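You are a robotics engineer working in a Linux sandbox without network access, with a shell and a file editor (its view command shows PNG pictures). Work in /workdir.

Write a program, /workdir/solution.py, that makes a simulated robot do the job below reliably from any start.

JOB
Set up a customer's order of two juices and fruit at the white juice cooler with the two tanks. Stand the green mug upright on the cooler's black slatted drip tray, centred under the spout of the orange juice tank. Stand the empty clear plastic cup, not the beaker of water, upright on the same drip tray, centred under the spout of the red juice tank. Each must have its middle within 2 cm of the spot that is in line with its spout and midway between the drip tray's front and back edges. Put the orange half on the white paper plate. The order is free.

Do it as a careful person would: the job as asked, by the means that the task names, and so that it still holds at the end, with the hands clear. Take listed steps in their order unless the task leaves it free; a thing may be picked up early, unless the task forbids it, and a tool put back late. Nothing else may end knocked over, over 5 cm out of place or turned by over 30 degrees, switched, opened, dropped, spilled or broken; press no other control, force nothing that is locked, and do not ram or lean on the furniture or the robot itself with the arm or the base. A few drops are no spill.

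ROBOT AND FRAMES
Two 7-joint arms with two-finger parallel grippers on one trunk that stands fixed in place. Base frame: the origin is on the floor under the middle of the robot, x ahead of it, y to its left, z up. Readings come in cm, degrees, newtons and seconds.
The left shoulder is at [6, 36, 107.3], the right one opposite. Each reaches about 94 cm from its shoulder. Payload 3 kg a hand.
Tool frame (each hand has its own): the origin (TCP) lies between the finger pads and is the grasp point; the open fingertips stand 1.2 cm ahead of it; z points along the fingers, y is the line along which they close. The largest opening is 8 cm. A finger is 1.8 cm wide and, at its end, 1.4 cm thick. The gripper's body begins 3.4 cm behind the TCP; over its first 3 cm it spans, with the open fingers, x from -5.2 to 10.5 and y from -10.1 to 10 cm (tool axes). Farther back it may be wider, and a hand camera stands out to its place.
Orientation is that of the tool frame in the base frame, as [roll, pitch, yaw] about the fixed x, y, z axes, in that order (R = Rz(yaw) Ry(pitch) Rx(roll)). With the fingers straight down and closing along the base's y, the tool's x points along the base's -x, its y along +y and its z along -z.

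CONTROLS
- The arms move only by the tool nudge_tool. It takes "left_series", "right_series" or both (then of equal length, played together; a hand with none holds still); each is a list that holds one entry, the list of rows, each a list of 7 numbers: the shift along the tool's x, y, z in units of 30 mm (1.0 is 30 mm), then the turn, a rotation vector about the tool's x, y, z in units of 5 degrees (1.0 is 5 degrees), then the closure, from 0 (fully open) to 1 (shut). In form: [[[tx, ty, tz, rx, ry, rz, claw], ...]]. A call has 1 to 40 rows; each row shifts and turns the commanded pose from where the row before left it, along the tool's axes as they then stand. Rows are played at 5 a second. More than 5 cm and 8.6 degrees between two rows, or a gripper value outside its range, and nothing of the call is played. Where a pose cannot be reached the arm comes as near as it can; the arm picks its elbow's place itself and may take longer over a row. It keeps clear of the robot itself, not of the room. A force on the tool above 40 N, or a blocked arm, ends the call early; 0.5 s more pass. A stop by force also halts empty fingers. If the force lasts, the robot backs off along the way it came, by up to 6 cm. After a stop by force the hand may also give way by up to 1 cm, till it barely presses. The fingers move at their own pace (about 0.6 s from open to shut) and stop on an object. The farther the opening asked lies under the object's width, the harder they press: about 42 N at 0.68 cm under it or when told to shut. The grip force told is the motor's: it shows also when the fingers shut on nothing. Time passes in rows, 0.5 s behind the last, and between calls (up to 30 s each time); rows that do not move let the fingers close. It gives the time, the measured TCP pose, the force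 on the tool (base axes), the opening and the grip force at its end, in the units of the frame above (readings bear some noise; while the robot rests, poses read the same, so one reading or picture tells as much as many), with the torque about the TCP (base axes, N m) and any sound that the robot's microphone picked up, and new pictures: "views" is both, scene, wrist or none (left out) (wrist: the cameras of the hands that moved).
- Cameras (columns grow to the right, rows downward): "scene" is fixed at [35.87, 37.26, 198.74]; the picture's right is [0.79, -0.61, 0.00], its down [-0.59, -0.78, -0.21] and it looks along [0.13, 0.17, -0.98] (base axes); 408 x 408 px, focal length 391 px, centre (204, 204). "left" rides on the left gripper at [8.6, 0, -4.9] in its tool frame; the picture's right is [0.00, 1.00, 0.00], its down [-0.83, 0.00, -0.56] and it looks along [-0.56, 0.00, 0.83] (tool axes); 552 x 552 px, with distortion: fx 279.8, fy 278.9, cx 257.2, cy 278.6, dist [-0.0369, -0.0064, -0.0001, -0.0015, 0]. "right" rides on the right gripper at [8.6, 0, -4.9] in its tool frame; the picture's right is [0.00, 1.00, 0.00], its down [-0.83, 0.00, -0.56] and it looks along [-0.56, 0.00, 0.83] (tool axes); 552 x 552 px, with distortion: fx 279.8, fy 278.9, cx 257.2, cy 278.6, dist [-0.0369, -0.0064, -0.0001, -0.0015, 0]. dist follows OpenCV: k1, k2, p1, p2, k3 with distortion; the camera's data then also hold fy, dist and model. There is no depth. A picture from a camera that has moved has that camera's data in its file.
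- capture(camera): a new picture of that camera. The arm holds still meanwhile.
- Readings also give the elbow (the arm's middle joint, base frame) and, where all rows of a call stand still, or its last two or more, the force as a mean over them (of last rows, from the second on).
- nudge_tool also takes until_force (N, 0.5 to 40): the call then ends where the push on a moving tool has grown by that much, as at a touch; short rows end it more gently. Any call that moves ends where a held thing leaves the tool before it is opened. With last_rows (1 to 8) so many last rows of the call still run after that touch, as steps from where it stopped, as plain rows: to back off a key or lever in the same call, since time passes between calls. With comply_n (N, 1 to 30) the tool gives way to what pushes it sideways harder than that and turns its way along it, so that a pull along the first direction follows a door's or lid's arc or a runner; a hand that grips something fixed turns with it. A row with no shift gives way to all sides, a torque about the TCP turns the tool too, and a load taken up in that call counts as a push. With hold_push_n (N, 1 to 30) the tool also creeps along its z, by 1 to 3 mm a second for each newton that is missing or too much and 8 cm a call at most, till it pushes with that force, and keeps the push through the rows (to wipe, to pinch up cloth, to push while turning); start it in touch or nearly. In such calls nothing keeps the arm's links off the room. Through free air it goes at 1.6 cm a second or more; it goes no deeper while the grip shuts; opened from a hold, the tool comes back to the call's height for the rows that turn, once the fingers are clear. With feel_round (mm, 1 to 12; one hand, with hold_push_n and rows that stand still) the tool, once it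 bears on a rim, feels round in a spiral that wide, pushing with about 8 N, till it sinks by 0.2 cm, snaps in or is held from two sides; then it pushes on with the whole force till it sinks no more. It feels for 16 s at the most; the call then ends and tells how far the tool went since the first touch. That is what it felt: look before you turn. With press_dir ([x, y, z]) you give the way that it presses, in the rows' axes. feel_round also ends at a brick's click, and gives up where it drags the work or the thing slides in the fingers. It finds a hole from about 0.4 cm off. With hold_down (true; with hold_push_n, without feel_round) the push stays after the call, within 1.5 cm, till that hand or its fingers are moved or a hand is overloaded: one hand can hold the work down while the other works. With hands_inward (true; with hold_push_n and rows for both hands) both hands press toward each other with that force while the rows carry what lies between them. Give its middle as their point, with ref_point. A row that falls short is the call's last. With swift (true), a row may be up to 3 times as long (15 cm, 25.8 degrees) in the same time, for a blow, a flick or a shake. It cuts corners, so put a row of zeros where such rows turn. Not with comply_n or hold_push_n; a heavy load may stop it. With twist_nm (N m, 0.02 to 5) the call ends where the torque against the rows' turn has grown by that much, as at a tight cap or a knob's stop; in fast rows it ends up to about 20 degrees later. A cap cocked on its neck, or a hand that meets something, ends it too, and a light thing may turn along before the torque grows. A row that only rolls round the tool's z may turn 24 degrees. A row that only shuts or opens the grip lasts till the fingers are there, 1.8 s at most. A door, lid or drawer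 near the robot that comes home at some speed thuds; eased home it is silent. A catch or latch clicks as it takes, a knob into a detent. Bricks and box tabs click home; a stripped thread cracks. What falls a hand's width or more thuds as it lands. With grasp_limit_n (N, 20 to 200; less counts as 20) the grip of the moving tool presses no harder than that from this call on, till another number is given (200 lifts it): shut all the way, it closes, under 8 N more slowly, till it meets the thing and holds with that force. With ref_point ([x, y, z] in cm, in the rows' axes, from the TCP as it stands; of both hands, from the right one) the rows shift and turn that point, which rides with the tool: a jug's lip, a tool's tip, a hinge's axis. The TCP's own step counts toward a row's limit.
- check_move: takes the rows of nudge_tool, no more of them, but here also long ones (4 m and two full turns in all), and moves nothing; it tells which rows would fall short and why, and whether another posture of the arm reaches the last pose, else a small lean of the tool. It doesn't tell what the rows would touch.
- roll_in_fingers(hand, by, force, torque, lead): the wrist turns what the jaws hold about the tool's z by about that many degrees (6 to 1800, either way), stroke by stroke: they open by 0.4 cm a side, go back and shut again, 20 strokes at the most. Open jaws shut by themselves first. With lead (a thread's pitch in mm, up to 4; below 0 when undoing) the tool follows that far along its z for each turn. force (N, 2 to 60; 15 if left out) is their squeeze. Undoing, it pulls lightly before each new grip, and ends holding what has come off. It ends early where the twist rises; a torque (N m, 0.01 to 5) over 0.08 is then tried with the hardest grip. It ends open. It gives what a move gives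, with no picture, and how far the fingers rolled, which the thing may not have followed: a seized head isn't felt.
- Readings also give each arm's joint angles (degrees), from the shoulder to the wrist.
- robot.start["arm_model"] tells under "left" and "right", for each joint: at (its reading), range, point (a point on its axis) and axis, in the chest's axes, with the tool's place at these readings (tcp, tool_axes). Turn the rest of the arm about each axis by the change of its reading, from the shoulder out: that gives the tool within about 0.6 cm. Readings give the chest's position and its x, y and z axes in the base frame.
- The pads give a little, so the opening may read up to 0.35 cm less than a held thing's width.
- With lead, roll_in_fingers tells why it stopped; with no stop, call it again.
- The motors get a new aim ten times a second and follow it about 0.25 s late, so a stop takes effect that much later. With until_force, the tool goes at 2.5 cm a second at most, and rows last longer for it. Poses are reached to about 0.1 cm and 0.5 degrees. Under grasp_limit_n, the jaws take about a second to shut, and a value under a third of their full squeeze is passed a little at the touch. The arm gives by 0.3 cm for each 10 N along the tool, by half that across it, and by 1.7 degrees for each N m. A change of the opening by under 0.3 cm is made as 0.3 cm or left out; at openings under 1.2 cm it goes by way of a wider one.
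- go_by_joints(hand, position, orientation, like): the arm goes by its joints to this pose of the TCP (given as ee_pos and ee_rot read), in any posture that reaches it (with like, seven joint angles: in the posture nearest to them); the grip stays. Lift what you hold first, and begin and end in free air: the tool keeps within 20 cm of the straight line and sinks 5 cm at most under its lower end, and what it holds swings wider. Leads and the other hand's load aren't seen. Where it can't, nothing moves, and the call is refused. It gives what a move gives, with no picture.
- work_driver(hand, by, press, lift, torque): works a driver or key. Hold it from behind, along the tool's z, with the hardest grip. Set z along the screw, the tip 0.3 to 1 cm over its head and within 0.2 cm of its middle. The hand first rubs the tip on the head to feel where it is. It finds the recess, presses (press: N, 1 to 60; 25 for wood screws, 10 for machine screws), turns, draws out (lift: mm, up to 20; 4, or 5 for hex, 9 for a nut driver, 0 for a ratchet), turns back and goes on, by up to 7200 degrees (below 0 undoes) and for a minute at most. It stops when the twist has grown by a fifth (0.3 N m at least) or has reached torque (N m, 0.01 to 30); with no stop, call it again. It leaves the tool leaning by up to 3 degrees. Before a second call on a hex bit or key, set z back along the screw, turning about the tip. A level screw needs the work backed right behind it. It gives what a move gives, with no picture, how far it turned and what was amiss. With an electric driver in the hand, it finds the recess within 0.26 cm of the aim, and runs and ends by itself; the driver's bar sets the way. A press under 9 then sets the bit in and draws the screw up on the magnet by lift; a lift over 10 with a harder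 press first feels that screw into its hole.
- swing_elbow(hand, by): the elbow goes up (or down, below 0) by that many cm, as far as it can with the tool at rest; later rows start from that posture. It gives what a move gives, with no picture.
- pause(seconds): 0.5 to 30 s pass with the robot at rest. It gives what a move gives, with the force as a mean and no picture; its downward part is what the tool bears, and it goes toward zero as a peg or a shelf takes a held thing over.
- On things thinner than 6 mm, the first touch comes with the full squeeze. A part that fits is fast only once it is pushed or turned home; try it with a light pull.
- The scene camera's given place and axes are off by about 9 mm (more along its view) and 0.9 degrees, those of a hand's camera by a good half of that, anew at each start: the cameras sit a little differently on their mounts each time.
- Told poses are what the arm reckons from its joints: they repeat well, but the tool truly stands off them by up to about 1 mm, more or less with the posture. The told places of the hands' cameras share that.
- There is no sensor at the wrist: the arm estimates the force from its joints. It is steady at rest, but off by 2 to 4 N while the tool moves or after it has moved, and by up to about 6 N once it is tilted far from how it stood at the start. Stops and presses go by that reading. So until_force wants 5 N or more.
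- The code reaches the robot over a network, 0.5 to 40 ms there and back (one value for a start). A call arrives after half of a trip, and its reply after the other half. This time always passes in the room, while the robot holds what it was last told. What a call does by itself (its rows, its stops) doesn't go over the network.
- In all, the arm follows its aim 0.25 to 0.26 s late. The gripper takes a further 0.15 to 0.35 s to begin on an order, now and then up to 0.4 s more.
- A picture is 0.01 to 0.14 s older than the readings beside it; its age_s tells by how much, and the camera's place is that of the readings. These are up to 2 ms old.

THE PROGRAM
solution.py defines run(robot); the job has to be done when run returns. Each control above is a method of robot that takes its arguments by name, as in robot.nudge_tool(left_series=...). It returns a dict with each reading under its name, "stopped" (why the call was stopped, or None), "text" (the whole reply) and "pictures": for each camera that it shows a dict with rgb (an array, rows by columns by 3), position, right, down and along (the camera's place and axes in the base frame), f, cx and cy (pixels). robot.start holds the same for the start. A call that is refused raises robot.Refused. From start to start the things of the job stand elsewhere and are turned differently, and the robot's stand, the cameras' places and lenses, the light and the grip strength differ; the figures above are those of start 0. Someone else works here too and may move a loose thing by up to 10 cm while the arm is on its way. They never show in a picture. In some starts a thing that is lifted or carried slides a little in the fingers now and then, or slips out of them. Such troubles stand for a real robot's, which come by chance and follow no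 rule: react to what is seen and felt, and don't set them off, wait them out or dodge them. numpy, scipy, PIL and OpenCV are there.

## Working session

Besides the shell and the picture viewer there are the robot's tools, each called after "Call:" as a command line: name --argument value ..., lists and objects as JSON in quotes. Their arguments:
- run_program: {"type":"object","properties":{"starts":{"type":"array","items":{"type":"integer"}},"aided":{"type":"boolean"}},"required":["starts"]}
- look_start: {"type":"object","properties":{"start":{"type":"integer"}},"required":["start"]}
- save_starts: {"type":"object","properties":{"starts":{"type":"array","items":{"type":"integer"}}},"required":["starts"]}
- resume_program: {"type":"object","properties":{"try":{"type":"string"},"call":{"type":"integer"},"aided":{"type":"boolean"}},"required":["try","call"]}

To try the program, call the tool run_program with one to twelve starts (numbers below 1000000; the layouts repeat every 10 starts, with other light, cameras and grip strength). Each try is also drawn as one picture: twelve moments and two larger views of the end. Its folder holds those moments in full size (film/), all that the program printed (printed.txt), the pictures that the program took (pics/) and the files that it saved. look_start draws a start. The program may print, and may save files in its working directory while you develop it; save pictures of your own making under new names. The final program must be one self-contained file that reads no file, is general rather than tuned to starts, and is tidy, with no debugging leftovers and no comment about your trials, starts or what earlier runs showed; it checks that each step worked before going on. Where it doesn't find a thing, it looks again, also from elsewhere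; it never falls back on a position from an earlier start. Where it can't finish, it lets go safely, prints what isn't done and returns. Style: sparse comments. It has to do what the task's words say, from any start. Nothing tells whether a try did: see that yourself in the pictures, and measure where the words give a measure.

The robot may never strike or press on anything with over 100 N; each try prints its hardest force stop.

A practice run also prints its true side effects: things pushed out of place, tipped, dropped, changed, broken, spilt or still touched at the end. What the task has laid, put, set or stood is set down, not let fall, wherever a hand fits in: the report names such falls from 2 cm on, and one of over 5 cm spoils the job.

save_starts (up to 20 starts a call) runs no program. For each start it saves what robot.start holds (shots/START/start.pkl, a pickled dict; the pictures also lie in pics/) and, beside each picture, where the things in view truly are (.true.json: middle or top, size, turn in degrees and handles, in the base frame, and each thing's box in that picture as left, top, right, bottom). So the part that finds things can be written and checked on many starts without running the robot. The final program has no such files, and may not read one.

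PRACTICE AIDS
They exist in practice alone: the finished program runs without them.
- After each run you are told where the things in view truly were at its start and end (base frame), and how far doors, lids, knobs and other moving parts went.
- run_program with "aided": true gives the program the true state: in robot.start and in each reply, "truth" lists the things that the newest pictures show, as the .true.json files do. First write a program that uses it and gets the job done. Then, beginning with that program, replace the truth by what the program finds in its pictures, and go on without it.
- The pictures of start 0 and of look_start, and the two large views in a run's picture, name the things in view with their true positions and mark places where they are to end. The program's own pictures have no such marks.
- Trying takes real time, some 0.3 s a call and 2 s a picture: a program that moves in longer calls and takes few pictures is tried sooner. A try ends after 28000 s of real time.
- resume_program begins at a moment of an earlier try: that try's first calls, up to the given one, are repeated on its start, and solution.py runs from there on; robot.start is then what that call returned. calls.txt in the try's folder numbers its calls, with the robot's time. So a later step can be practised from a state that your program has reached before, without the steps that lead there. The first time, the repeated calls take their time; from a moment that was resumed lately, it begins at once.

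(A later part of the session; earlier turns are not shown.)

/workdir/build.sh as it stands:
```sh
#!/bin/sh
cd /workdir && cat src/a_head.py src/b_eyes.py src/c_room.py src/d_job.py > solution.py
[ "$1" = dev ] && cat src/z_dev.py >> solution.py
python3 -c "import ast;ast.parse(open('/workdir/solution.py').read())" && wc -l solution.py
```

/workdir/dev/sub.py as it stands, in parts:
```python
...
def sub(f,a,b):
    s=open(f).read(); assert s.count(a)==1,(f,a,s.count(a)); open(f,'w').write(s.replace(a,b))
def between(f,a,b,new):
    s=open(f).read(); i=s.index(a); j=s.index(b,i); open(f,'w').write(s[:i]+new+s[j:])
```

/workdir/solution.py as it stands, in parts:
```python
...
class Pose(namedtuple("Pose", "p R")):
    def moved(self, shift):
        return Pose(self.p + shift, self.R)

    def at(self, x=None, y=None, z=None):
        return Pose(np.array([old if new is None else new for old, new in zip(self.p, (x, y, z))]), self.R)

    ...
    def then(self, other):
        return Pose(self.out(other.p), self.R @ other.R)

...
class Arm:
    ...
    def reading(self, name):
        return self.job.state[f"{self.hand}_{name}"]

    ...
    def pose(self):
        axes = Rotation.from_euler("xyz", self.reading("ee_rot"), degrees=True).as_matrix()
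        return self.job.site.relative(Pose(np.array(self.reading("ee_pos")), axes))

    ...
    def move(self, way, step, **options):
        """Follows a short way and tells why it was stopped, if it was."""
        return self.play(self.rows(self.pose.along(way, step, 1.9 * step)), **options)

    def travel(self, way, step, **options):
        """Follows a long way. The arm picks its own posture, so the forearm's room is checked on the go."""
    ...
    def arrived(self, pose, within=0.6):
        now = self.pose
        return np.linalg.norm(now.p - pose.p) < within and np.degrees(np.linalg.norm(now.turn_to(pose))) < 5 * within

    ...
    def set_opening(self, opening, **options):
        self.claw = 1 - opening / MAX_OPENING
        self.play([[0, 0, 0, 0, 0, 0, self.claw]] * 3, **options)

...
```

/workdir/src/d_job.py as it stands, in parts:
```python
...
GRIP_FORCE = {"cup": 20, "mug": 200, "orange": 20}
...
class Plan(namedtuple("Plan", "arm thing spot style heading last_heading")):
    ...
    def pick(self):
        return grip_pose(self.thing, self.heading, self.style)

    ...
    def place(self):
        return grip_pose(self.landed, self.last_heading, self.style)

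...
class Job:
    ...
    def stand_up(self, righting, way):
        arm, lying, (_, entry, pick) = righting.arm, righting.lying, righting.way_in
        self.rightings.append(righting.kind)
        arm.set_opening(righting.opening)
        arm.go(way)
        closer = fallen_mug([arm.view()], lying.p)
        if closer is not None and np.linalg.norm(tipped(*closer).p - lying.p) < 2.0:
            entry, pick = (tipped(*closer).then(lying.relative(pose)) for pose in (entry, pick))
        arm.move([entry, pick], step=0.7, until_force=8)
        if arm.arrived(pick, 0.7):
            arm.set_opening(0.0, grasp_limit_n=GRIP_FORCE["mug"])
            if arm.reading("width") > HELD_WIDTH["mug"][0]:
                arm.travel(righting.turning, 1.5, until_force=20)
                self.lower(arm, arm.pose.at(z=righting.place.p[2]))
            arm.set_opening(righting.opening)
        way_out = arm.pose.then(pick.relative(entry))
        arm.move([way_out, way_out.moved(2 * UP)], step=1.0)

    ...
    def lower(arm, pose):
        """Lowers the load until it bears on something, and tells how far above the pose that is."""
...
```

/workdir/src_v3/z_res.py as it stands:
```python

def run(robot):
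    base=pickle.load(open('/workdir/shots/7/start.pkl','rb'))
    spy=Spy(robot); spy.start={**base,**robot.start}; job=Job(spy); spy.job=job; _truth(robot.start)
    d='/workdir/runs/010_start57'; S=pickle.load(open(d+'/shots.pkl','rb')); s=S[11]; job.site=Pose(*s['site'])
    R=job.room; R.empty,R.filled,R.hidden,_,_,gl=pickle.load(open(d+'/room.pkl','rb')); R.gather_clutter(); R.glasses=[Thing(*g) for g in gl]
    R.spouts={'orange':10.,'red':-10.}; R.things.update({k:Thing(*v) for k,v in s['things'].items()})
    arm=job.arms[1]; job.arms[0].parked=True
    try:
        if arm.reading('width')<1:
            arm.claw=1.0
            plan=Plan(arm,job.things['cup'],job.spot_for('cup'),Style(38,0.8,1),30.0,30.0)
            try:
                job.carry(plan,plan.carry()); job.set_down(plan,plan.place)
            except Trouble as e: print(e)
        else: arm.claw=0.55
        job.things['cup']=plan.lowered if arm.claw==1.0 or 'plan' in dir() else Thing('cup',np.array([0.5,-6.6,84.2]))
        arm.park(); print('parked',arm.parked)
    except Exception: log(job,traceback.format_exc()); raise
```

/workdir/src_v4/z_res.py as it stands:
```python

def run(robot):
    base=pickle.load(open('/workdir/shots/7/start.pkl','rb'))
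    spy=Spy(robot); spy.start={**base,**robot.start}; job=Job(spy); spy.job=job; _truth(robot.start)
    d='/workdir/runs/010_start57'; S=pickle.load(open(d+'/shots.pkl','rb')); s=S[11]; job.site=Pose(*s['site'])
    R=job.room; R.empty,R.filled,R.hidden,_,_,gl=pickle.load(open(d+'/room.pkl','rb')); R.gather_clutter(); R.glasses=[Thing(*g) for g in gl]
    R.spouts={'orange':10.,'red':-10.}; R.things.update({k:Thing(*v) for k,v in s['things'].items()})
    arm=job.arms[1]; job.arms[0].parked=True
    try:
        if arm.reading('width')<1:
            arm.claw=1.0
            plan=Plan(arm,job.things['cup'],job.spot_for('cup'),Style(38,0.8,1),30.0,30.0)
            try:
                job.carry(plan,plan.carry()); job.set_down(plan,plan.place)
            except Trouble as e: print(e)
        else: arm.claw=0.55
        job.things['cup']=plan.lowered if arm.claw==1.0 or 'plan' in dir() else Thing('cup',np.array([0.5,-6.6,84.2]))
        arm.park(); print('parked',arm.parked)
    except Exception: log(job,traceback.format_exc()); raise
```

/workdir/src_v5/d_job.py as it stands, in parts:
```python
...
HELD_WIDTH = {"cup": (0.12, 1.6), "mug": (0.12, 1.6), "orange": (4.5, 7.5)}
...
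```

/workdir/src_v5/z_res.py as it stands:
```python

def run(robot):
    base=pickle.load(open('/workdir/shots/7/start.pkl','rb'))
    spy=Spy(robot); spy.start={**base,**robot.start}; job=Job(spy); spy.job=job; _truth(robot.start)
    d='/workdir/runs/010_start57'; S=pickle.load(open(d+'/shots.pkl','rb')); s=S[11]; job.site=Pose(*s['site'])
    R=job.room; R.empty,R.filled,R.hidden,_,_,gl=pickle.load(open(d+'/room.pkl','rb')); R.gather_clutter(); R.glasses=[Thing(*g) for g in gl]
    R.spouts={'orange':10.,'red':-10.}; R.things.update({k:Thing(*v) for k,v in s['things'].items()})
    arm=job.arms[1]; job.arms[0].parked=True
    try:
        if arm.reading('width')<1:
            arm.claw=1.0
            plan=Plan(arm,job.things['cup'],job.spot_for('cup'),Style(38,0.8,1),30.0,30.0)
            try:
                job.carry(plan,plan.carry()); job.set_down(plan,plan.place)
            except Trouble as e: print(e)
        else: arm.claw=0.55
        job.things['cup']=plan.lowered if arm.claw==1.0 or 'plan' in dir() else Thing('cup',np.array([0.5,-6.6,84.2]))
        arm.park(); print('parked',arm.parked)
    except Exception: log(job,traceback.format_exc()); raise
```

```bash
cd /workdir; d=$(ls -d runs/* | tail -1); echo $d; grep -v "rows ->.*\]  $" $d/log.txt | grep -v "look(\|UNWIND\|check " | cut -c1-170 | head -40; sed -i "s#^RES_DIR, .*#RES_DIR, RES_VIEW, LAY, GOAL, TIP = '/workdir/runs/027_start219', 17, -75., (3.,52.), 51#" src/z_res.py && ./build.sh dev && cat src/z_res.py >> solution.py
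```

```text
runs/044_start215
[117/16]       SWING left -4.8 [-102.8, -28.4, 128.4, 140.3, 15.4, 0.3, 33.0] -> [-89.9, -40.9, 120.6, 134.2, 64.2, 10.3, -4.2] dz -4.3 
[133/64]   update(mug, view0) -> 1.43 now [ 2.   25.98 80.  ] h -95.0 miss 16.65 TRUE [ 1.69 25.23 79.8 ] h -90 tilt 14
[133/64] look_for(mug) -> None
[133/67]     choose(mug) -> (<left mug [ 2. 26. 80.] h -95.0 (30, 1, False) -15.0->15.0>, (P[ -2.   28.5 101.1], P[ 1.  29.9 98.9]))
[137/76]     update(mug, view1) -> None now [ 2.   25.98 80.  ] h -95.0 miss 16.65 TRUE [ 1.69 25.23 79.8 ] h -90 tilt 14
[137/76]   approach(mug) TROUBLE the mug is not where it was
[137/76] transfer(mug) TROUBLE the mug is not where it was
[139/82]   update(mug, view2) -> None now [ 2.   25.98 80.  ] h -95.0 miss 16.65 TRUE [ 1.69 25.23 79.8 ] h -90 tilt 14
[140/88]   update(mug, view3) -> 0.47 now [ 1.74 26.37 80.  ] h -125.0 miss 16.99 TRUE [ 1.69 25.23 79.8 ] h -90 tilt 14
[140/88] look_for(mug) -> None
[140/91]     choose(mug) -> (<left mug [ 1.7 26.4 80. ] h -125.0 (30, 1, False) -15.0->15.0>, (P[ -4.3  25.5 106.1], P[ 0.7 30.3 98.9]))
[144/101]     update(mug, view4) -> None now [ 1.74 26.37 80.  ] h -125.0 miss 16.99 TRUE [ 1.69 25.23 79.8 ] h -90 tilt 14
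[144/101]   approach(mug) TROUBLE the mug is not where it was
[144/101] transfer(mug) TROUBLE the mug is not where it was
[146/107]   update(mug, view5) -> 0.41 now [ 2.01 26.05 80.  ] h -95.0 miss 16.72 TRUE [ 1.69 25.23 79.8 ] h -90 tilt 14
[147/112]   update(mug, view6) -> 0.35 now [ 1.95 26.4  80.  ] h -125.0 miss 17.04 TRUE [ 1.69 25.23 79.8 ] h -90 tilt 14
[150/121]   update(mug, view7) -> 0.30 now [ 2.05 26.12 80.  ] h -100.0 miss 16.78 TRUE [ 1.69 25.23 79.8 ] h -90 tilt 14
[160/184]   choose_righting([ 1.1 25.1 79.4 15.6]) -> (<R left (2, -1) [-2.2 26.5 88.6] z [-0.05 -0.26 -0.96] -> [-2.3 30.7 87.9]>, (P[-13.   61.9 109.5], P[ -1.7  28.8 1
[187/246]       left 10 rows -> [-2.4 30.7 89.6] w 0.51 F [0.8, -0.4, -1.6] stopped in row 2 (left hand): touch 
[188/246]   lower -> 1.74
[191/256]   stand_up(<R left (2, -1) [-2.2 26.5 88.6] z [-0.05 -0.26 -0.96] -> [-2.3 30.7 87.9]>, (P[-13.   61.9 109.5], P[ -1.7  28.8 100.8])) -> None
[196/270]     update(mug, view9) -> 6.84 now [ 1.15 31.89 80.  ] h -100.0 miss 22.32 TRUE [ 1.34 31.72 80.  ] h -97 tilt 0
[196/270]   look_for(mug) -> None
[196/270] look_for(mug) -> None
[205/299]     choose(mug) -> (<right mug [ 1.1 31.9 80. ] h -100.0 (30, 1, False) 15.0->30.0>, (P[-13.1  -3.1 108.5], P[-1.7 34.8 98.9]))
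[212/319]     update(mug, view10) -> 0.46 now [ 1.05 31.45 80.  ] h -95.0 miss 21.88 TRUE [ 1.34 31.72 80.  ] h -97 tilt 0
[215/329]   approach(mug) -> <right mug [ 1.  31.4 80. ] h -95.0 (30, 1, False) 15.0->30.0>
[219/341]   pick_up(<right mug [ 1.  31.4 80. ] h -95.0 (30, 1, False) 15.0->30.0>) -> None
[222/354]       right 11 rows -> [-0.8 26.4 94.6] w 0.0 F [-2.1, 0.7, -0.3] stopped in row 7 (right hand): the held thing left the tool; the commanded pose is now the mea
[228/365]     let_go(<right mug [ 1.  31.4 80. ] h -95.0 (30, 1, False) 15.0->30.0>) -> None
[228/365]   carry(<right mug [ 1.  31.4 80. ] h -95.0 (30, 1, False) 15.0->30.0>, [15]) TROUBLE the mug slipped out of the fingers
[228/365] transfer(mug) TROUBLE the mug slipped out of the fingers
[229/376]   update(mug, view12) -> 2.98 now [ 0.61 26.12 80.  ] h -80.0 miss 16.67 TRUE [ 1.04 26.28 80.  ] h -76 tilt 0
[231/382]   update(mug, view13) -> 0.16 now [ 0.76 26.16 80.  ] h -75.0 miss 16.71 TRUE [ 1.04 26.28 80.  ] h -76 tilt 0
[233/390]   update(mug, view14) -> 0.06 now [ 0.75 26.09 80.  ] h -75.0 miss 16.65 TRUE [ 1.04 26.28 80.  ] h -76 tilt 0
[233/395] look_for(mug) -> None
[244/427]     choose(mug) -> (<left mug [ 0.8 26.1 80. ] h -75.0 (30, 1, False) 0.0->15.0>, (P[-12.7  62.3 108.5], P[-1.2 29.6 98.9]))
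[250/445]     update(mug, view15) -> 0.05 now [ 0.8  26.11 80.  ] h -75.0 miss 16.67 TRUE [ 1.04 26.28 80.  ] h -76 tilt 0
[253/455]   approach(mug) -> <left mug [ 0.8 26.1 80. ] h -75.0 (30, 1, False) 0.0->15.0>
[257/466]   pick_up(<left mug [ 0.8 26.1 80. ] h -75.0 (30, 1, False) 0.0->15.0>) -> None
1693 solution.py
```

Call:
resume_program --try "027_start219" --call 75 --aided true

```text
start 219: the program ran to its end; ended at 326 s after 108 calls; force stops 0; side effects: tea mug tipped; picture: runs/045_start219/film.png
truly, at the start (base frame, cm): mug middle [68.8, 29.1, 84.7], turned -90.0 degrees; left juice cooler drip tray top [66.5, -12.0, 84.2], turned -90.0 degrees; clear drink cup middle [68.7, 3.1, 84.8], turned 11.0 degrees; right juice cooler drip tray top [66.5, -32.0, 84.2], turned -90.0 degrees; orange half middle [90.5, 45.5, 81.7], turned -124.0 degrees; paper plate middle [75.1, 48.6, 80.9], turned -88.0 degrees; left juice cooler paddle middle [70.6, -12.0, 103.6], turned to -0.0 degrees (shut 0.0, open 22.0); right juice cooler paddle middle [70.6, -32.0, 103.6], turned to -0.0 degrees (shut 0.0, open 22.0)
truly, at the end (base frame, cm): mug middle [74.1, 26.5, 83.1], turned -145.0 degrees; left juice cooler drip tray top [66.5, -12.0, 84.2], turned -90.0 degrees; clear drink cup middle [66.8, -32.4, 89.0], turned 56.0 degrees; right juice cooler drip tray top [66.5, -32.0, 84.2], turned -90.0 degrees; orange half middle [90.5, 45.5, 81.7], turned -124.0 degrees; paper plate middle [75.1, 48.6, 80.9], turned -88.0 degrees
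truly, parts that move: left juice cooler paddle turns from 0 (shut) to 22 (open) degrees: -0 at the start, -0 to -0 on the way, -0 at the end; right juice cooler paddle turns from 0 (shut) to 22 (open) degrees: -0 at the start, -0 to -0 on the way, -0 at the end; kettle switch turns from 0 (shut) to 14 (open) degrees: 0 at the start, 0 to 0 on the way, 0 at the end; kettle lid turns from 0 (shut) to 82 (open) degrees: -0 at the start, -0 to -0 on the way, -0 at the end
None
Standing the fallen mug up.
Standing the fallen mug up.
Standing the fallen mug up.
Standing the fallen mug up.
The mug has fallen over and could not be stood up.
Done: the cup is under the red juice's spout.
Not done: the mug is not under the orange juice's spout.
Not done: the orange is not on the plate.
```

```bash
cd /workdir; cp final_v6.py solution.py; d=$(ls -d runs/* | tail -1); echo $d; grep -v "rows ->.*\]  $" $d/log.txt | grep -v "look(\|UNWIND\|check " | cut -c1-170 | head -30
```

```text
runs/045_start219
[138/47]   update(mug, view0) -> None now [ 3. 52. 80.] h -90.0 miss 42.32 TRUE [ 8.36 49.74 76.9 ] h -148 tilt 89
[140/52]   update(mug, view1) -> None now [ 3. 52. 80.] h -90.0 miss 42.32 TRUE [ 8.36 49.74 76.9 ] h -148 tilt 89
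[142/60]   update(mug, view2) -> None now [ 3. 52. 80.] h -90.0 miss 42.32 TRUE [ 8.36 49.74 76.9 ] h -148 tilt 89
[158/112]   choose_righting([  7.8  49.2 -58.9  89.1]) -> (<R left 0.0 [ 8.8 47.4 84.2] z [ 0.01 -0.01 -1.  ] -> [ 7.5 49.1 86.8]>, (P[-13.2  68.8 106.9], P[ 8.8 47.6 95.
[170/167]       left 17 rows -> [ 9.5 47.9 86. ] w 8.02 F [0.2, -1.5, 0.1] stopped in row 16 (left hand): touch 
[179/175]   stand_up(<R left 0.0 [ 8.8 47.4 84.2] z [ 0.01 -0.01 -1.  ] -> [ 7.5 49.1 86.8]>, (P[-13.2  68.8 106.9], P[ 8.8 47.6 95.7])) -> None
[187/200]     update(mug, view4) -> None now [ 7.79 49.2  80.  ] h -58.934729774481916? miss 40.19 TRUE [ 8.45 49.77 76.9 ] h -147 tilt 89
[189/206]     update(mug, view5) -> None now [ 7.79 49.2  80.  ] h -58.934729774481916? miss 40.19 TRUE [ 8.45 49.77 76.9 ] h -147 tilt 89
[191/214]     update(mug, view6) -> None now [ 7.79 49.2  80.  ] h -58.934729774481916? miss 40.19 TRUE [ 8.45 49.77 76.9 ] h -147 tilt 89
[200/244]     choose_righting([  7.9  49.3 -57.3  89.9]) -> (<R left 15.0 [ 9.  47.6 84.1] z [ 0.22  0.14 -0.97] -> [ 7.7 49.1 86.8]>, (P[-35.2  89.8 118.1], P[-13.9  68.
[214/302]       left 18 rows -> [ 9.3 47.7 85.4] w 8.02 F [2.2, -0.4, 0.4] stopped in row 18 (left hand): touch 
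[222/309]     stand_up(<R left 15.0 [ 9.  47.6 84.1] z [ 0.22  0.14 -0.97] -> [ 7.7 49.1 86.8]>, (P[-35.2  89.8 118.1], P[-13.9  68.1 118.1], P[  7.3  46.5 118.1], P[ 7.3
[231/337]       update(mug, view8) -> None now [ 7.94 49.35 80.  ] h -57.264449670314576? miss 40.36 TRUE [ 8.63 49.9  76.9 ] h -146 tilt 89
[232/344]       update(mug, view9) -> None now [ 7.94 49.35 80.  ] h -57.264449670314576? miss 40.36 TRUE [ 8.63 49.9  76.9 ] h -146 tilt 89
[235/353]       update(mug, view10) -> None now [ 7.94 49.35 80.  ] h -57.264449670314576? miss 40.36 TRUE [ 8.63 49.9  76.9 ] h -146 tilt 89
[242/381]       choose_righting([  8.1  49.4 -56.1  90. ]) -> (<R left 28.0 [ 9.1 47.6 84.1] z [ 0.39  0.26 -0.88] -> [ 7.9 49.1 86.8]>, (P[-14.5  67.7 106.4], P[ 6.2 45.
[254/434]       left 18 rows -> [ 8.9 47.2 86.2] w 8.02 F [-0.2, -2.0, 2.8] stopped in row 16 (left hand): touch 
[262/439]       stand_up(<R left 28.0 [ 9.1 47.6 84.1] z [ 0.39  0.26 -0.88] -> [ 7.9 49.1 86.8]>, (P[-14.5  67.7 106.4], P[ 6.2 45.7 94.7])) -> None
[270/468]         update(mug, view12) -> None now [ 8.07 49.41 80.  ] h -56.07245285070867? miss 40.44 TRUE [ 8.73 49.9  76.9 ] h -146 tilt 89
[272/474]         update(mug, view13) -> None now [ 8.07 49.41 80.  ] h -56.07245285070867? miss 40.44 TRUE [ 8.73 49.9  76.9 ] h -146 tilt 89
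[274/483]         update(mug, view14) -> None now [ 8.07 49.41 80.  ] h -56.07245285070867? miss 40.44 TRUE [ 8.73 49.9  76.9 ] h -146 tilt 89
[286/523]         choose_righting([  8.1  49.4 -55.6  90. ]) -> (<R left 0.0 [ 9.3 47.8 84.1] z [ 0. -0. -1.] -> [ 7.8 49.3 86.8]>, (P[-35.2  90.  117.9], P[-13.   68.9 1
[298/577]       left 18 rows -> [ 9.9 48.  85.1] w 8.02 F [1.1, -1.2, 0.9] stopped in row 18 (left hand): touch 
[306/583]         stand_up(<R left 0.0 [ 9.3 47.8 84.1] z [ 0. -0. -1.] -> [ 7.8 49.3 86.8]>, (P[-35.2  90.  117.9], P[-13.   68.9 117.9], P[  9.3  47.8 117.9], P[ 9.3 47
[314/608]           update(mug, view16) -> None now [ 8.14 49.45 80.  ] h -55.561289623076036? miss 40.50 TRUE [ 8.81 49.93 76.9 ] h -145 tilt 89
[316/614]           update(mug, view17) -> None now [ 8.14 49.45 80.  ] h -55.561289623076036? miss 40.50 TRUE [ 8.81 49.93 76.9 ] h -145 tilt 89
[318/622]           update(mug, view18) -> None now [ 8.14 49.45 80.  ] h -55.561289623076036? miss 40.50 TRUE [ 8.81 49.93 76.9 ] h -145 tilt 89
[326/648]           choose_righting([  8.3  49.5 -54.1  90. ]) -> (None, None)
[326/648]         look_for(mug) -> None
[326/648]       look_for(mug) -> None
```

```bash
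cd /workdir/dev && python3 - <<'E'
from sub import *
between(D,'        arm.move([entry, pick], step=0.7','        way_out = arm.pose.then(','''        for aside in np.outer((0, 0.3, -0.3), pick.R[:, 1]):
            arm.move([entry.moved(aside), pick.moved(aside)], step=0.5, until_force=14)
            if arm.arrived(pick.moved(aside), 0.7):
                arm.set_opening(0.0, grasp_limit_n=GRIP_FORCE["mug"])
                break
        if HELD_WIDTH["mug"][0] < arm.reading("width") < righting.opening - 0.07:
            arm.travel(righting.turning, 1.5, until_force=20)
            self.lower(arm, arm.pose.at(z=righting.place.p[2]))
        arm.set_opening(righting.opening)
''')
sub(D,'''        if HELD_WIDTH["mug"][0] < arm.reading("width") < righting.opening - 0.07:
''','''        if arm.claw == 1 and arm.reading("width") > HELD_WIDTH["mug"][0]:
''')
E
cd .. && awk 'length>120' src/[a-d]_*.py; ./build.sh dev && cat src/z_res.py >> solution.py; sed -n '/def stand_up/,/def spot_for/p' src/d_job.py
```

```text
1695 solution.py
    def stand_up(self, righting, way):
        arm, lying, (_, entry, pick) = righting.arm, righting.lying, righting.way_in
        self.rightings.append(righting.kind)
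        arm.set_opening(righting.opening)
        arm.go(way)
        closer = fallen_mug([arm.view()], lying.p)
        if closer is not None and np.linalg.norm(tipped(*closer).p - lying.p) < 2.0:
            entry, pick = (tipped(*closer).then(lying.relative(pose)) for pose in (entry, pick))
        for aside in np.outer((0, 0.3, -0.3), pick.R[:, 1]):
            arm.move([entry.moved(aside), pick.moved(aside)], step=0.5, until_force=14)
            if arm.arrived(pick.moved(aside), 0.7):
                arm.set_opening(0.0, grasp_limit_n=GRIP_FORCE["mug"])
                break
        if arm.claw == 1 and arm.reading("width") > HELD_WIDTH["mug"][0]:
            arm.travel(righting.turning, 1.5, until_force=20)
            self.lower(arm, arm.pose.at(z=righting.place.p[2]))
        arm.set_opening(righting.opening)
        way_out = arm.pose.then(pick.relative(entry))
        arm.move([way_out, way_out.moved(2 * UP)], step=1.0)

    def spot_for(self, name):
```

Call:
resume_program --try "027_start219" --call 75 --aided true

```text
start 219: the program ran to its end; ended at 243 s after 62 calls; force stops 0; side effects: none; picture: runs/046_start219/film.png
truly, at the start (base frame, cm): mug middle [68.8, 29.1, 84.7], turned -90.0 degrees; left juice cooler drip tray top [66.5, -12.0, 84.2], turned -90.0 degrees; clear drink cup middle [68.7, 3.1, 84.8], turned 11.0 degrees; right juice cooler drip tray top [66.5, -32.0, 84.2], turned -90.0 degrees; orange half middle [90.5, 45.5, 81.7], turned -124.0 degrees; paper plate middle [75.1, 48.6, 80.9], turned -88.0 degrees; left juice cooler paddle middle [70.6, -12.0, 103.6], turned to -0.0 degrees (shut 0.0, open 22.0); right juice cooler paddle middle [70.6, -32.0, 103.6], turned to -0.0 degrees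 (shut 0.0, open 22.0)
truly, at the end (base frame, cm): mug middle [67.1, -12.8, 88.9], turned -65.0 degrees; left juice cooler drip tray top [66.5, -12.0, 84.2], turned -90.0 degrees; clear drink cup middle [66.8, -32.4, 89.0], turned 56.0 degrees; right juice cooler drip tray top [66.5, -32.0, 84.2], turned -90.0 degrees; orange half middle [90.5, 45.5, 81.7], turned -124.0 degrees; paper plate middle [75.1, 48.6, 80.9], turned -88.0 degrees
truly, parts that move: left juice cooler paddle turns from 0 (shut) to 22 (open) degrees: -0 at the start, -0 to -0 on the way, -0 at the end; right juice cooler paddle turns from 0 (shut) to 22 (open) degrees: -0 at the start, -0 to -0 on the way, -0 at the end; kettle switch turns from 0 (shut) to 14 (open) degrees: 0 at the start, 0 to 0 on the way, 0 at the end; kettle lid turns from 0 (shut) to 82 (open) degrees: -0 at the start, -0 to -0 on the way, -0 at the end
None
Standing the fallen mug up.
Done: the cup is under the red juice's spout.
Done: the mug is under the orange juice's spout.
Not done: the orange is not on the plate.
```

```bash
cd /workdir; cp final_v6.py solution.py; d=$(ls -d runs/* | tail -1); echo $d; sed -n '/choose_righting/,/stand_up/p' $d/log.txt | cut -c1-150 | head -40
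```

```text
runs/046_start219
[158/101]   choose_righting([  7.9  49.  -60.1  89.8]) -> (<R left 0.0 [ 8.9 47.2 84.1] z [ 0. -0. -1.] -> [ 7.6 49.1 86.8]>, (P[-13.2  68.6 106.8], P
[158/104]       left 3 rows -> [-35.2  90.  118. ] w 8.02 F [0.6, -2.0, 1.1]  
[161/111]       left 10 rows -> [-10.6  66.3 105.6] w 8.02 F [0.8, -1.6, 0.9]  
[163/117]       left 8 rows -> [ 9.  47.2 95.7] w 8.02 F [1.4, -1.5, 1.8]  
[166/140]       left 24 rows -> [ 9.4 47.8 86.1] w 8.02 F [0.4, -0.8, 1.9] stopped in row 22 (left hand): touch 
[172/147]       left 11 rows -> [ 9.3 47.4 84.4] w 8.02 F [-0.9, -0.9, 6.4]  
[175/154]       left 3 rows -> [ 9.3 47.4 84.4] w 7.87 F [-1.2, -1.1, 8.5]  
[177/166]       left 22 rows -> [ 8.6 48.5 89.4] w 7.87 F [-2.3, -4.5, -1.2]  
[182/176]       left 14 rows -> [ 7.6 49.2 88.6] w 7.87 F [-1.7, -3.7, -3.7]  
[186/185]       left 11 rows -> [ 7.6 49.2 87. ] w 7.87 F [-1.2, -4.5, -1.1] stopped in row 10 (left hand): touch 
[188/185]   lower -> 0.18
[188/187]       left 3 rows -> [ 7.6 49.2 87. ] w 8.02 F [-1.2, -4.4, 0.3]  
[189/193]       left 6 rows -> [ 4.3 50.3 88.9] w 8.02 F [-0.1, -1.5, 0.4]  
[191/193]   stand_up(<R left 0.0 [ 8.9 47.2 84.1] z [ 0. -0. -1.] -> [ 7.6 49.1 86.8]>, (P[-13.2  68.6 106.8], P[ 8.9 47.3 95.6])) -> None
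```

```bash
cd /workdir; ls; cat build.sh; wc -l src/*; awk 'length>120' src/[a-d]_*.py; diff -r src src_v6 | head -400
```

```text
build.sh
dev
final_v6.py
pics
runs
shots
solution.py
src
src_v1
src_v2
src_v3
src_v4
src_v5
src_v6
start0
#!/bin/sh
cd /workdir && cat src/a_head.py src/b_eyes.py src/c_room.py src/d_job.py > solution.py
[ "$1" = dev ] && cat src/z_dev.py >> solution.py
python3 -c "import ast;ast.parse(open('/workdir/solution.py').read())" && wc -l solution.py
  197 src/a_head.py
  418 src/b_eyes.py
  401 src/c_room.py
  580 src/d_job.py
   58 src/z_aid.py
   99 src/z_dev.py
   23 src/z_ik.py
   22 src/z_res.py
 1798 total
diff -r src/b_eyes.py src_v6/b_eyes.py
397,399c397,399
<             for heading, tilt in [(0, 8), (90, 8), *itertools.product(range(-180, 180, 45), (45, 90))]]
<     (x, y, heading, tilt), fit = max(fits, key=lambda found: found[1])
<     return np.array([x, y, heading + 180 * (tilt < 0), min(abs(tilt), 90)]) if fit > 0.92 and abs(tilt) > 10 else None
---
>             for heading in range(-180, 180, 45) for tilt in (45, 90)]
>     values, fit = max(fits, key=lambda found: found[1])
>     return np.r_[values[:3], min(values[3], 90)] if fit > 0.92 and values[3] > 20 else None
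diff -r src/d_job.py src_v6/d_job.py
160,170c160
< Righting = namedtuple("Righting", "arm kind opening lying way_in turning place")
< 
< 
< def righting_grips():
<     """In the mug's frame, pinches of its wall and a grip across its body: cost, kind, opening, entry and grip."""
<     for wall, side, tilt in itertools.product(range(90, 271, 15), (1, -1), (-40, -20, 0, 20, 35, 46)):
<         grip = grip_pose(Thing("mug", np.zeros(3)), wall - 90 * side, Style(tilt, 0, side))
<         yield abs(tilt) / 30, (wall // 45, side), APPROACH_OPENING["mug"], grip.moved(1.5 * UP - 3 * grip.R[:, 2]), grip
<     for slant in (0.0, -15.0, 15.0, -28.0, 28.0):
<         grip = Pose(6.8 * UP - 0.35 * toward(slant), attitude(slant, 90, camera_on_top=True))
<         yield 2 + abs(slant) / 15, slant, MAX_OPENING, grip.moved(-3.5 * grip.R[:, 2]), grip
---
> Righting = namedtuple("Righting", "arm grip way_in turning place")
174,175c164,165
<     """Ways to take the fallen mug and turn it upright, as (cost, righting)."""
<     room, mug, lying, lift = arm.job.room, Thing("mug", np.zeros(3)), tipped(*fallen), 1.8 * UP
---
>     """Ways to pinch the fallen mug's wall and turn it upright, as (cost, righting)."""
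>     room, mug, lying, lift = arm.job.room, Thing("mug", np.zeros(3)), tipped(*fallen), 1.5 * UP
178c168
<         return room.hand_gaps(poses, opening, ["mug"]).min() if min(map(arm.ease, poses)) > 0 else 0.0
---
>         return room.hand_gaps(poses, APPROACH_OPENING["mug"], ["mug"]).min() if min(map(arm.ease, poses)) > 0 else 0.0
181,182c171,172
<     for change in lattice((0, 4), (0, 5, 10), (0, -40, 40, -80, 80), [-fallen[3]]).reshape(-1, 4):
<         frames = [tipped(*(fallen + part * change)).moved(min(4 * part, 1) * lift) for part in np.linspace(0, 1, 10)]
---
>     for change in lattice((0, 4), (0, 5), (0, -40, 40, -80, 80), [-fallen[3]]).reshape(-1, 4):
>         frames = [tipped(*(fallen + part * change)).moved(part * lift) for part in np.linspace(0, 1, 10)]
184,187c174,178
<             cramped = max(HANDLE_REACH - room.distance(frames[-1].p[None] + UP, ["mug"])[0], 0)
<             courses.append((np.abs(change[:3]) @ (0.1, 0.1, 0.01) + cramped, frames))
<     for grip_cost, kind, opening, entry, grip in righting_grips():
<         entry, pick = lying.then(entry), lying.then(grip)
---
>             courses.append((np.abs(change[:3]) @ (0.1, 0.1, 0.01), frames))
>     for wall, side, tilt in itertools.product(range(90, 271, 15), (1, -1), (-40, -20, 0, 20, 35, 46)):
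>         grip = grip_pose(mug, wall - 90 * side, Style(tilt, 0, side))
>         pick = lying.then(grip)
>         entry = pick.moved(1.5 * lying.R[:, 2] - 3 * pick.R[:, 2])
191,193c182,183
<             turning = [frame.then(grip) for frame in frames[1:]]
<             place = turning[-1].moved(-lift)
<             gap = min(gap_in, least_gap([*turning[::2], place]), 3.0)
---
>             turning = [frame.then(grip) for frame in frames]
>             gap = min(gap_in, least_gap(turning[1::2]), 3.0)
195,196c185,186
<                 cost += grip_cost - 2 * np.log(gap) - np.log(min(8, arm.ease(pick), arm.ease(place)) + 0.3)
<                 yield cost, Righting(arm, kind, opening, lying, way_in, turning, place)
---
>                 cost += abs(tilt) / 30 - 2 * np.log(gap) - np.log(min(8, arm.ease(pick), arm.ease(turning[-1])) + 0.3)
>                 yield cost, Righting(arm, (wall // 45, side), way_in, turning, turning[-1].moved(-lift))
296,297c286,287
<     def look_for(self, name, may_lean=False):
<         """Finds a thing anew: near where it should be, or else anywhere. A leaning mug can pass for an upright one."""
---
>     def look_for(self, name):
>         """Finds a thing anew: near where it should be, or else anywhere. A fallen mug is stood up again."""
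300c290
<         views, seen = [], False
---
>         views = []
304,305c294
<             seen |= self.update(name, view) is not None and not self.things[name].guessed
<             if seen and not may_lean:
---
>             if self.update(name, view) is not None and not self.things[name].guessed:
309,311c298
<         if fallen is not None:
<             self.recover_mug(fallen)
<         elif not seen:
---
>         if fallen is None:
314,316c301,302
< 
<     def recover_mug(self, fallen):
<         self.things["mug"] = Thing("mug", np.r_[fallen[:2], ground_at(fallen)], fallen[2], guessed=True)
---
>             return
>         self.things[name] = Thing(name, np.r_[fallen[:2], ground_at(fallen)], fallen[2], guessed=True)
321c307
<             self.look_for("mug")
---
>             self.look_for(name)
324c310
<             self.given_up.add("mug")
---
>             self.given_up.add(name)
327,330c313,314
<         """The best righting that an arm can follow from its rest and the way to it, or None for both."""
<         for arm in self.arms:
<             arm.park()
<         choices = [(cost + 2 * self.rightings.count(righting.kind), righting) for arm in self.arms
---
>         """The best righting that an arm can follow and the way to it, or None for both."""
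>         choices = [(cost + 2 * self.rightings.count(righting.grip), righting) for arm in self.arms
334,336c318,322
<             for way in arm.clear_ways(rest[0], righting.opening):
<                 if arm.room_along(way + rest) > 1.5 * FOREARM_ROOM and arm.can_follow(way + rest):
<                     return righting, way
---
>             for way in arm.clear_ways(rest[0], APPROACH_OPENING["mug"]):
>                 if arm.room_along(way + rest) > 1.5 * FOREARM_ROOM:
>                     arm.other.park()
>                     if arm.can_follow(way + rest):
>                         return righting, way
340,342c326,328
<         arm, lying, (_, entry, pick) = righting.arm, righting.lying, righting.way_in
<         self.rightings.append(righting.kind)
<         arm.set_opening(righting.opening)
---
>         arm, way_out = righting.arm, righting.way_in[1::-1]
>         self.rightings.append(righting.grip)
>         arm.set_opening(APPROACH_OPENING["mug"])
344,352c330,333
<         closer = fallen_mug([arm.view()], lying.p)
<         if closer is not None and np.linalg.norm(tipped(*closer).p - lying.p) < 2.0:
<             entry, pick = (tipped(*closer).then(lying.relative(pose)) for pose in (entry, pick))
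<         for aside in np.outer((0, 0.3, -0.3), pick.R[:, 1]):
<             arm.move([entry.moved(aside), pick.moved(aside)], step=0.5, until_force=14)
<             if arm.arrived(pick.moved(aside), 0.7):
<                 arm.set_opening(0.0, grasp_limit_n=GRIP_FORCE["mug"])
<                 break
<         if arm.claw == 1 and arm.reading("width") > HELD_WIDTH["mug"][0]:
---
>         arm.move(righting.way_in[1:], step=0.7, until_force=8)
>         if arm.arrived(righting.way_in[-1], 0.7):
>             arm.set_opening(0.0, grasp_limit_n=GRIP_FORCE["mug"])
>         if arm.holds("mug"):
355,357c336,338
<         arm.set_opening(righting.opening)
<         way_out = arm.pose.then(pick.relative(entry))
<         arm.move([way_out, way_out.moved(2 * UP)], step=1.0)
---
>             way_out = [arm.pose.moved(JUST_ABOVE)]
>         arm.set_opening(APPROACH_OPENING["mug"])
>         arm.move(way_out, step=1.0)
525c506
<         for attempt in range(4):
---
>         for _ in range(4):
532c513
<                 self.look_for(name, may_lean=name == "mug")
---
>                 self.look_for(name)
537c518
<                 self.look_for(name, may_lean=name == "mug" and attempt > 0)
---
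>                 self.look_for(name)
diff -r src/z_dev.py src_v6/z_dev.py
33c33
<     if isinstance(x,Righting): return f'<R {x.arm.hand} {x.kind} {x.way_in[-1].p.round(1)} z {x.way_in[-1].R[:,2].round(2)} -> {x.place.p.round(1)}>'
---
>     if isinstance(x,Righting): return f'<R {x.arm.hand} {x.grip} {x.way_in[-1].p.round(1)} z {x.way_in[-1].R[:,2].round(2)} -> {x.place.p.round(1)}>'
diff -r src/z_res.py src_v6/z_res.py
2c2
< RES_DIR, RES_VIEW, LAY, GOAL, TIP = '/workdir/runs/027_start219', 17, -75., (3.,52.), 51
---
> RES_DIR, RES_VIEW, LAY = '/workdir/runs/021_start159', 12, 75.
18,19c18,19
<     f0=tipped(*m.foot[:2],LAY,0); grip=f0.relative(arm.pose); goal=np.array(GOAL)
<     way=[f0.moved(2*UP).then(grip), tipped(*goal,LAY,0).moved(2*UP).then(grip)]+[tipped(*goal,LAY,t).moved(1.0*UP).then(grip) for t in range(10,TIP,10)]
---
>     f0=tipped(*m.foot[:2],LAY,0); grip=f0.relative(arm.pose); goal=np.array([3.,34.])
>     way=[f0.moved(2*UP).then(grip), tipped(*goal,LAY,0).moved(2*UP).then(grip)]+[tipped(*goal,LAY,t).moved(1.0*UP).then(grip) for t in range(10,61,10)]
21c21
<     arm.set_opening(3.6); arm.move([arm.pose.moved(5*tipped(*goal,LAY,TIP).R[:,2]),arm.pose.moved(5*tipped(*goal,LAY,TIP).R[:,2]+8*UP)],1.5)
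---
>     arm.set_opening(3.6); arm.move([arm.pose.moved(5*tipped(*goal,LAY,60).R[:,2]),arm.pose.moved(5*tipped(*goal,LAY,60).R[:,2]+8*UP)],1.5)
```

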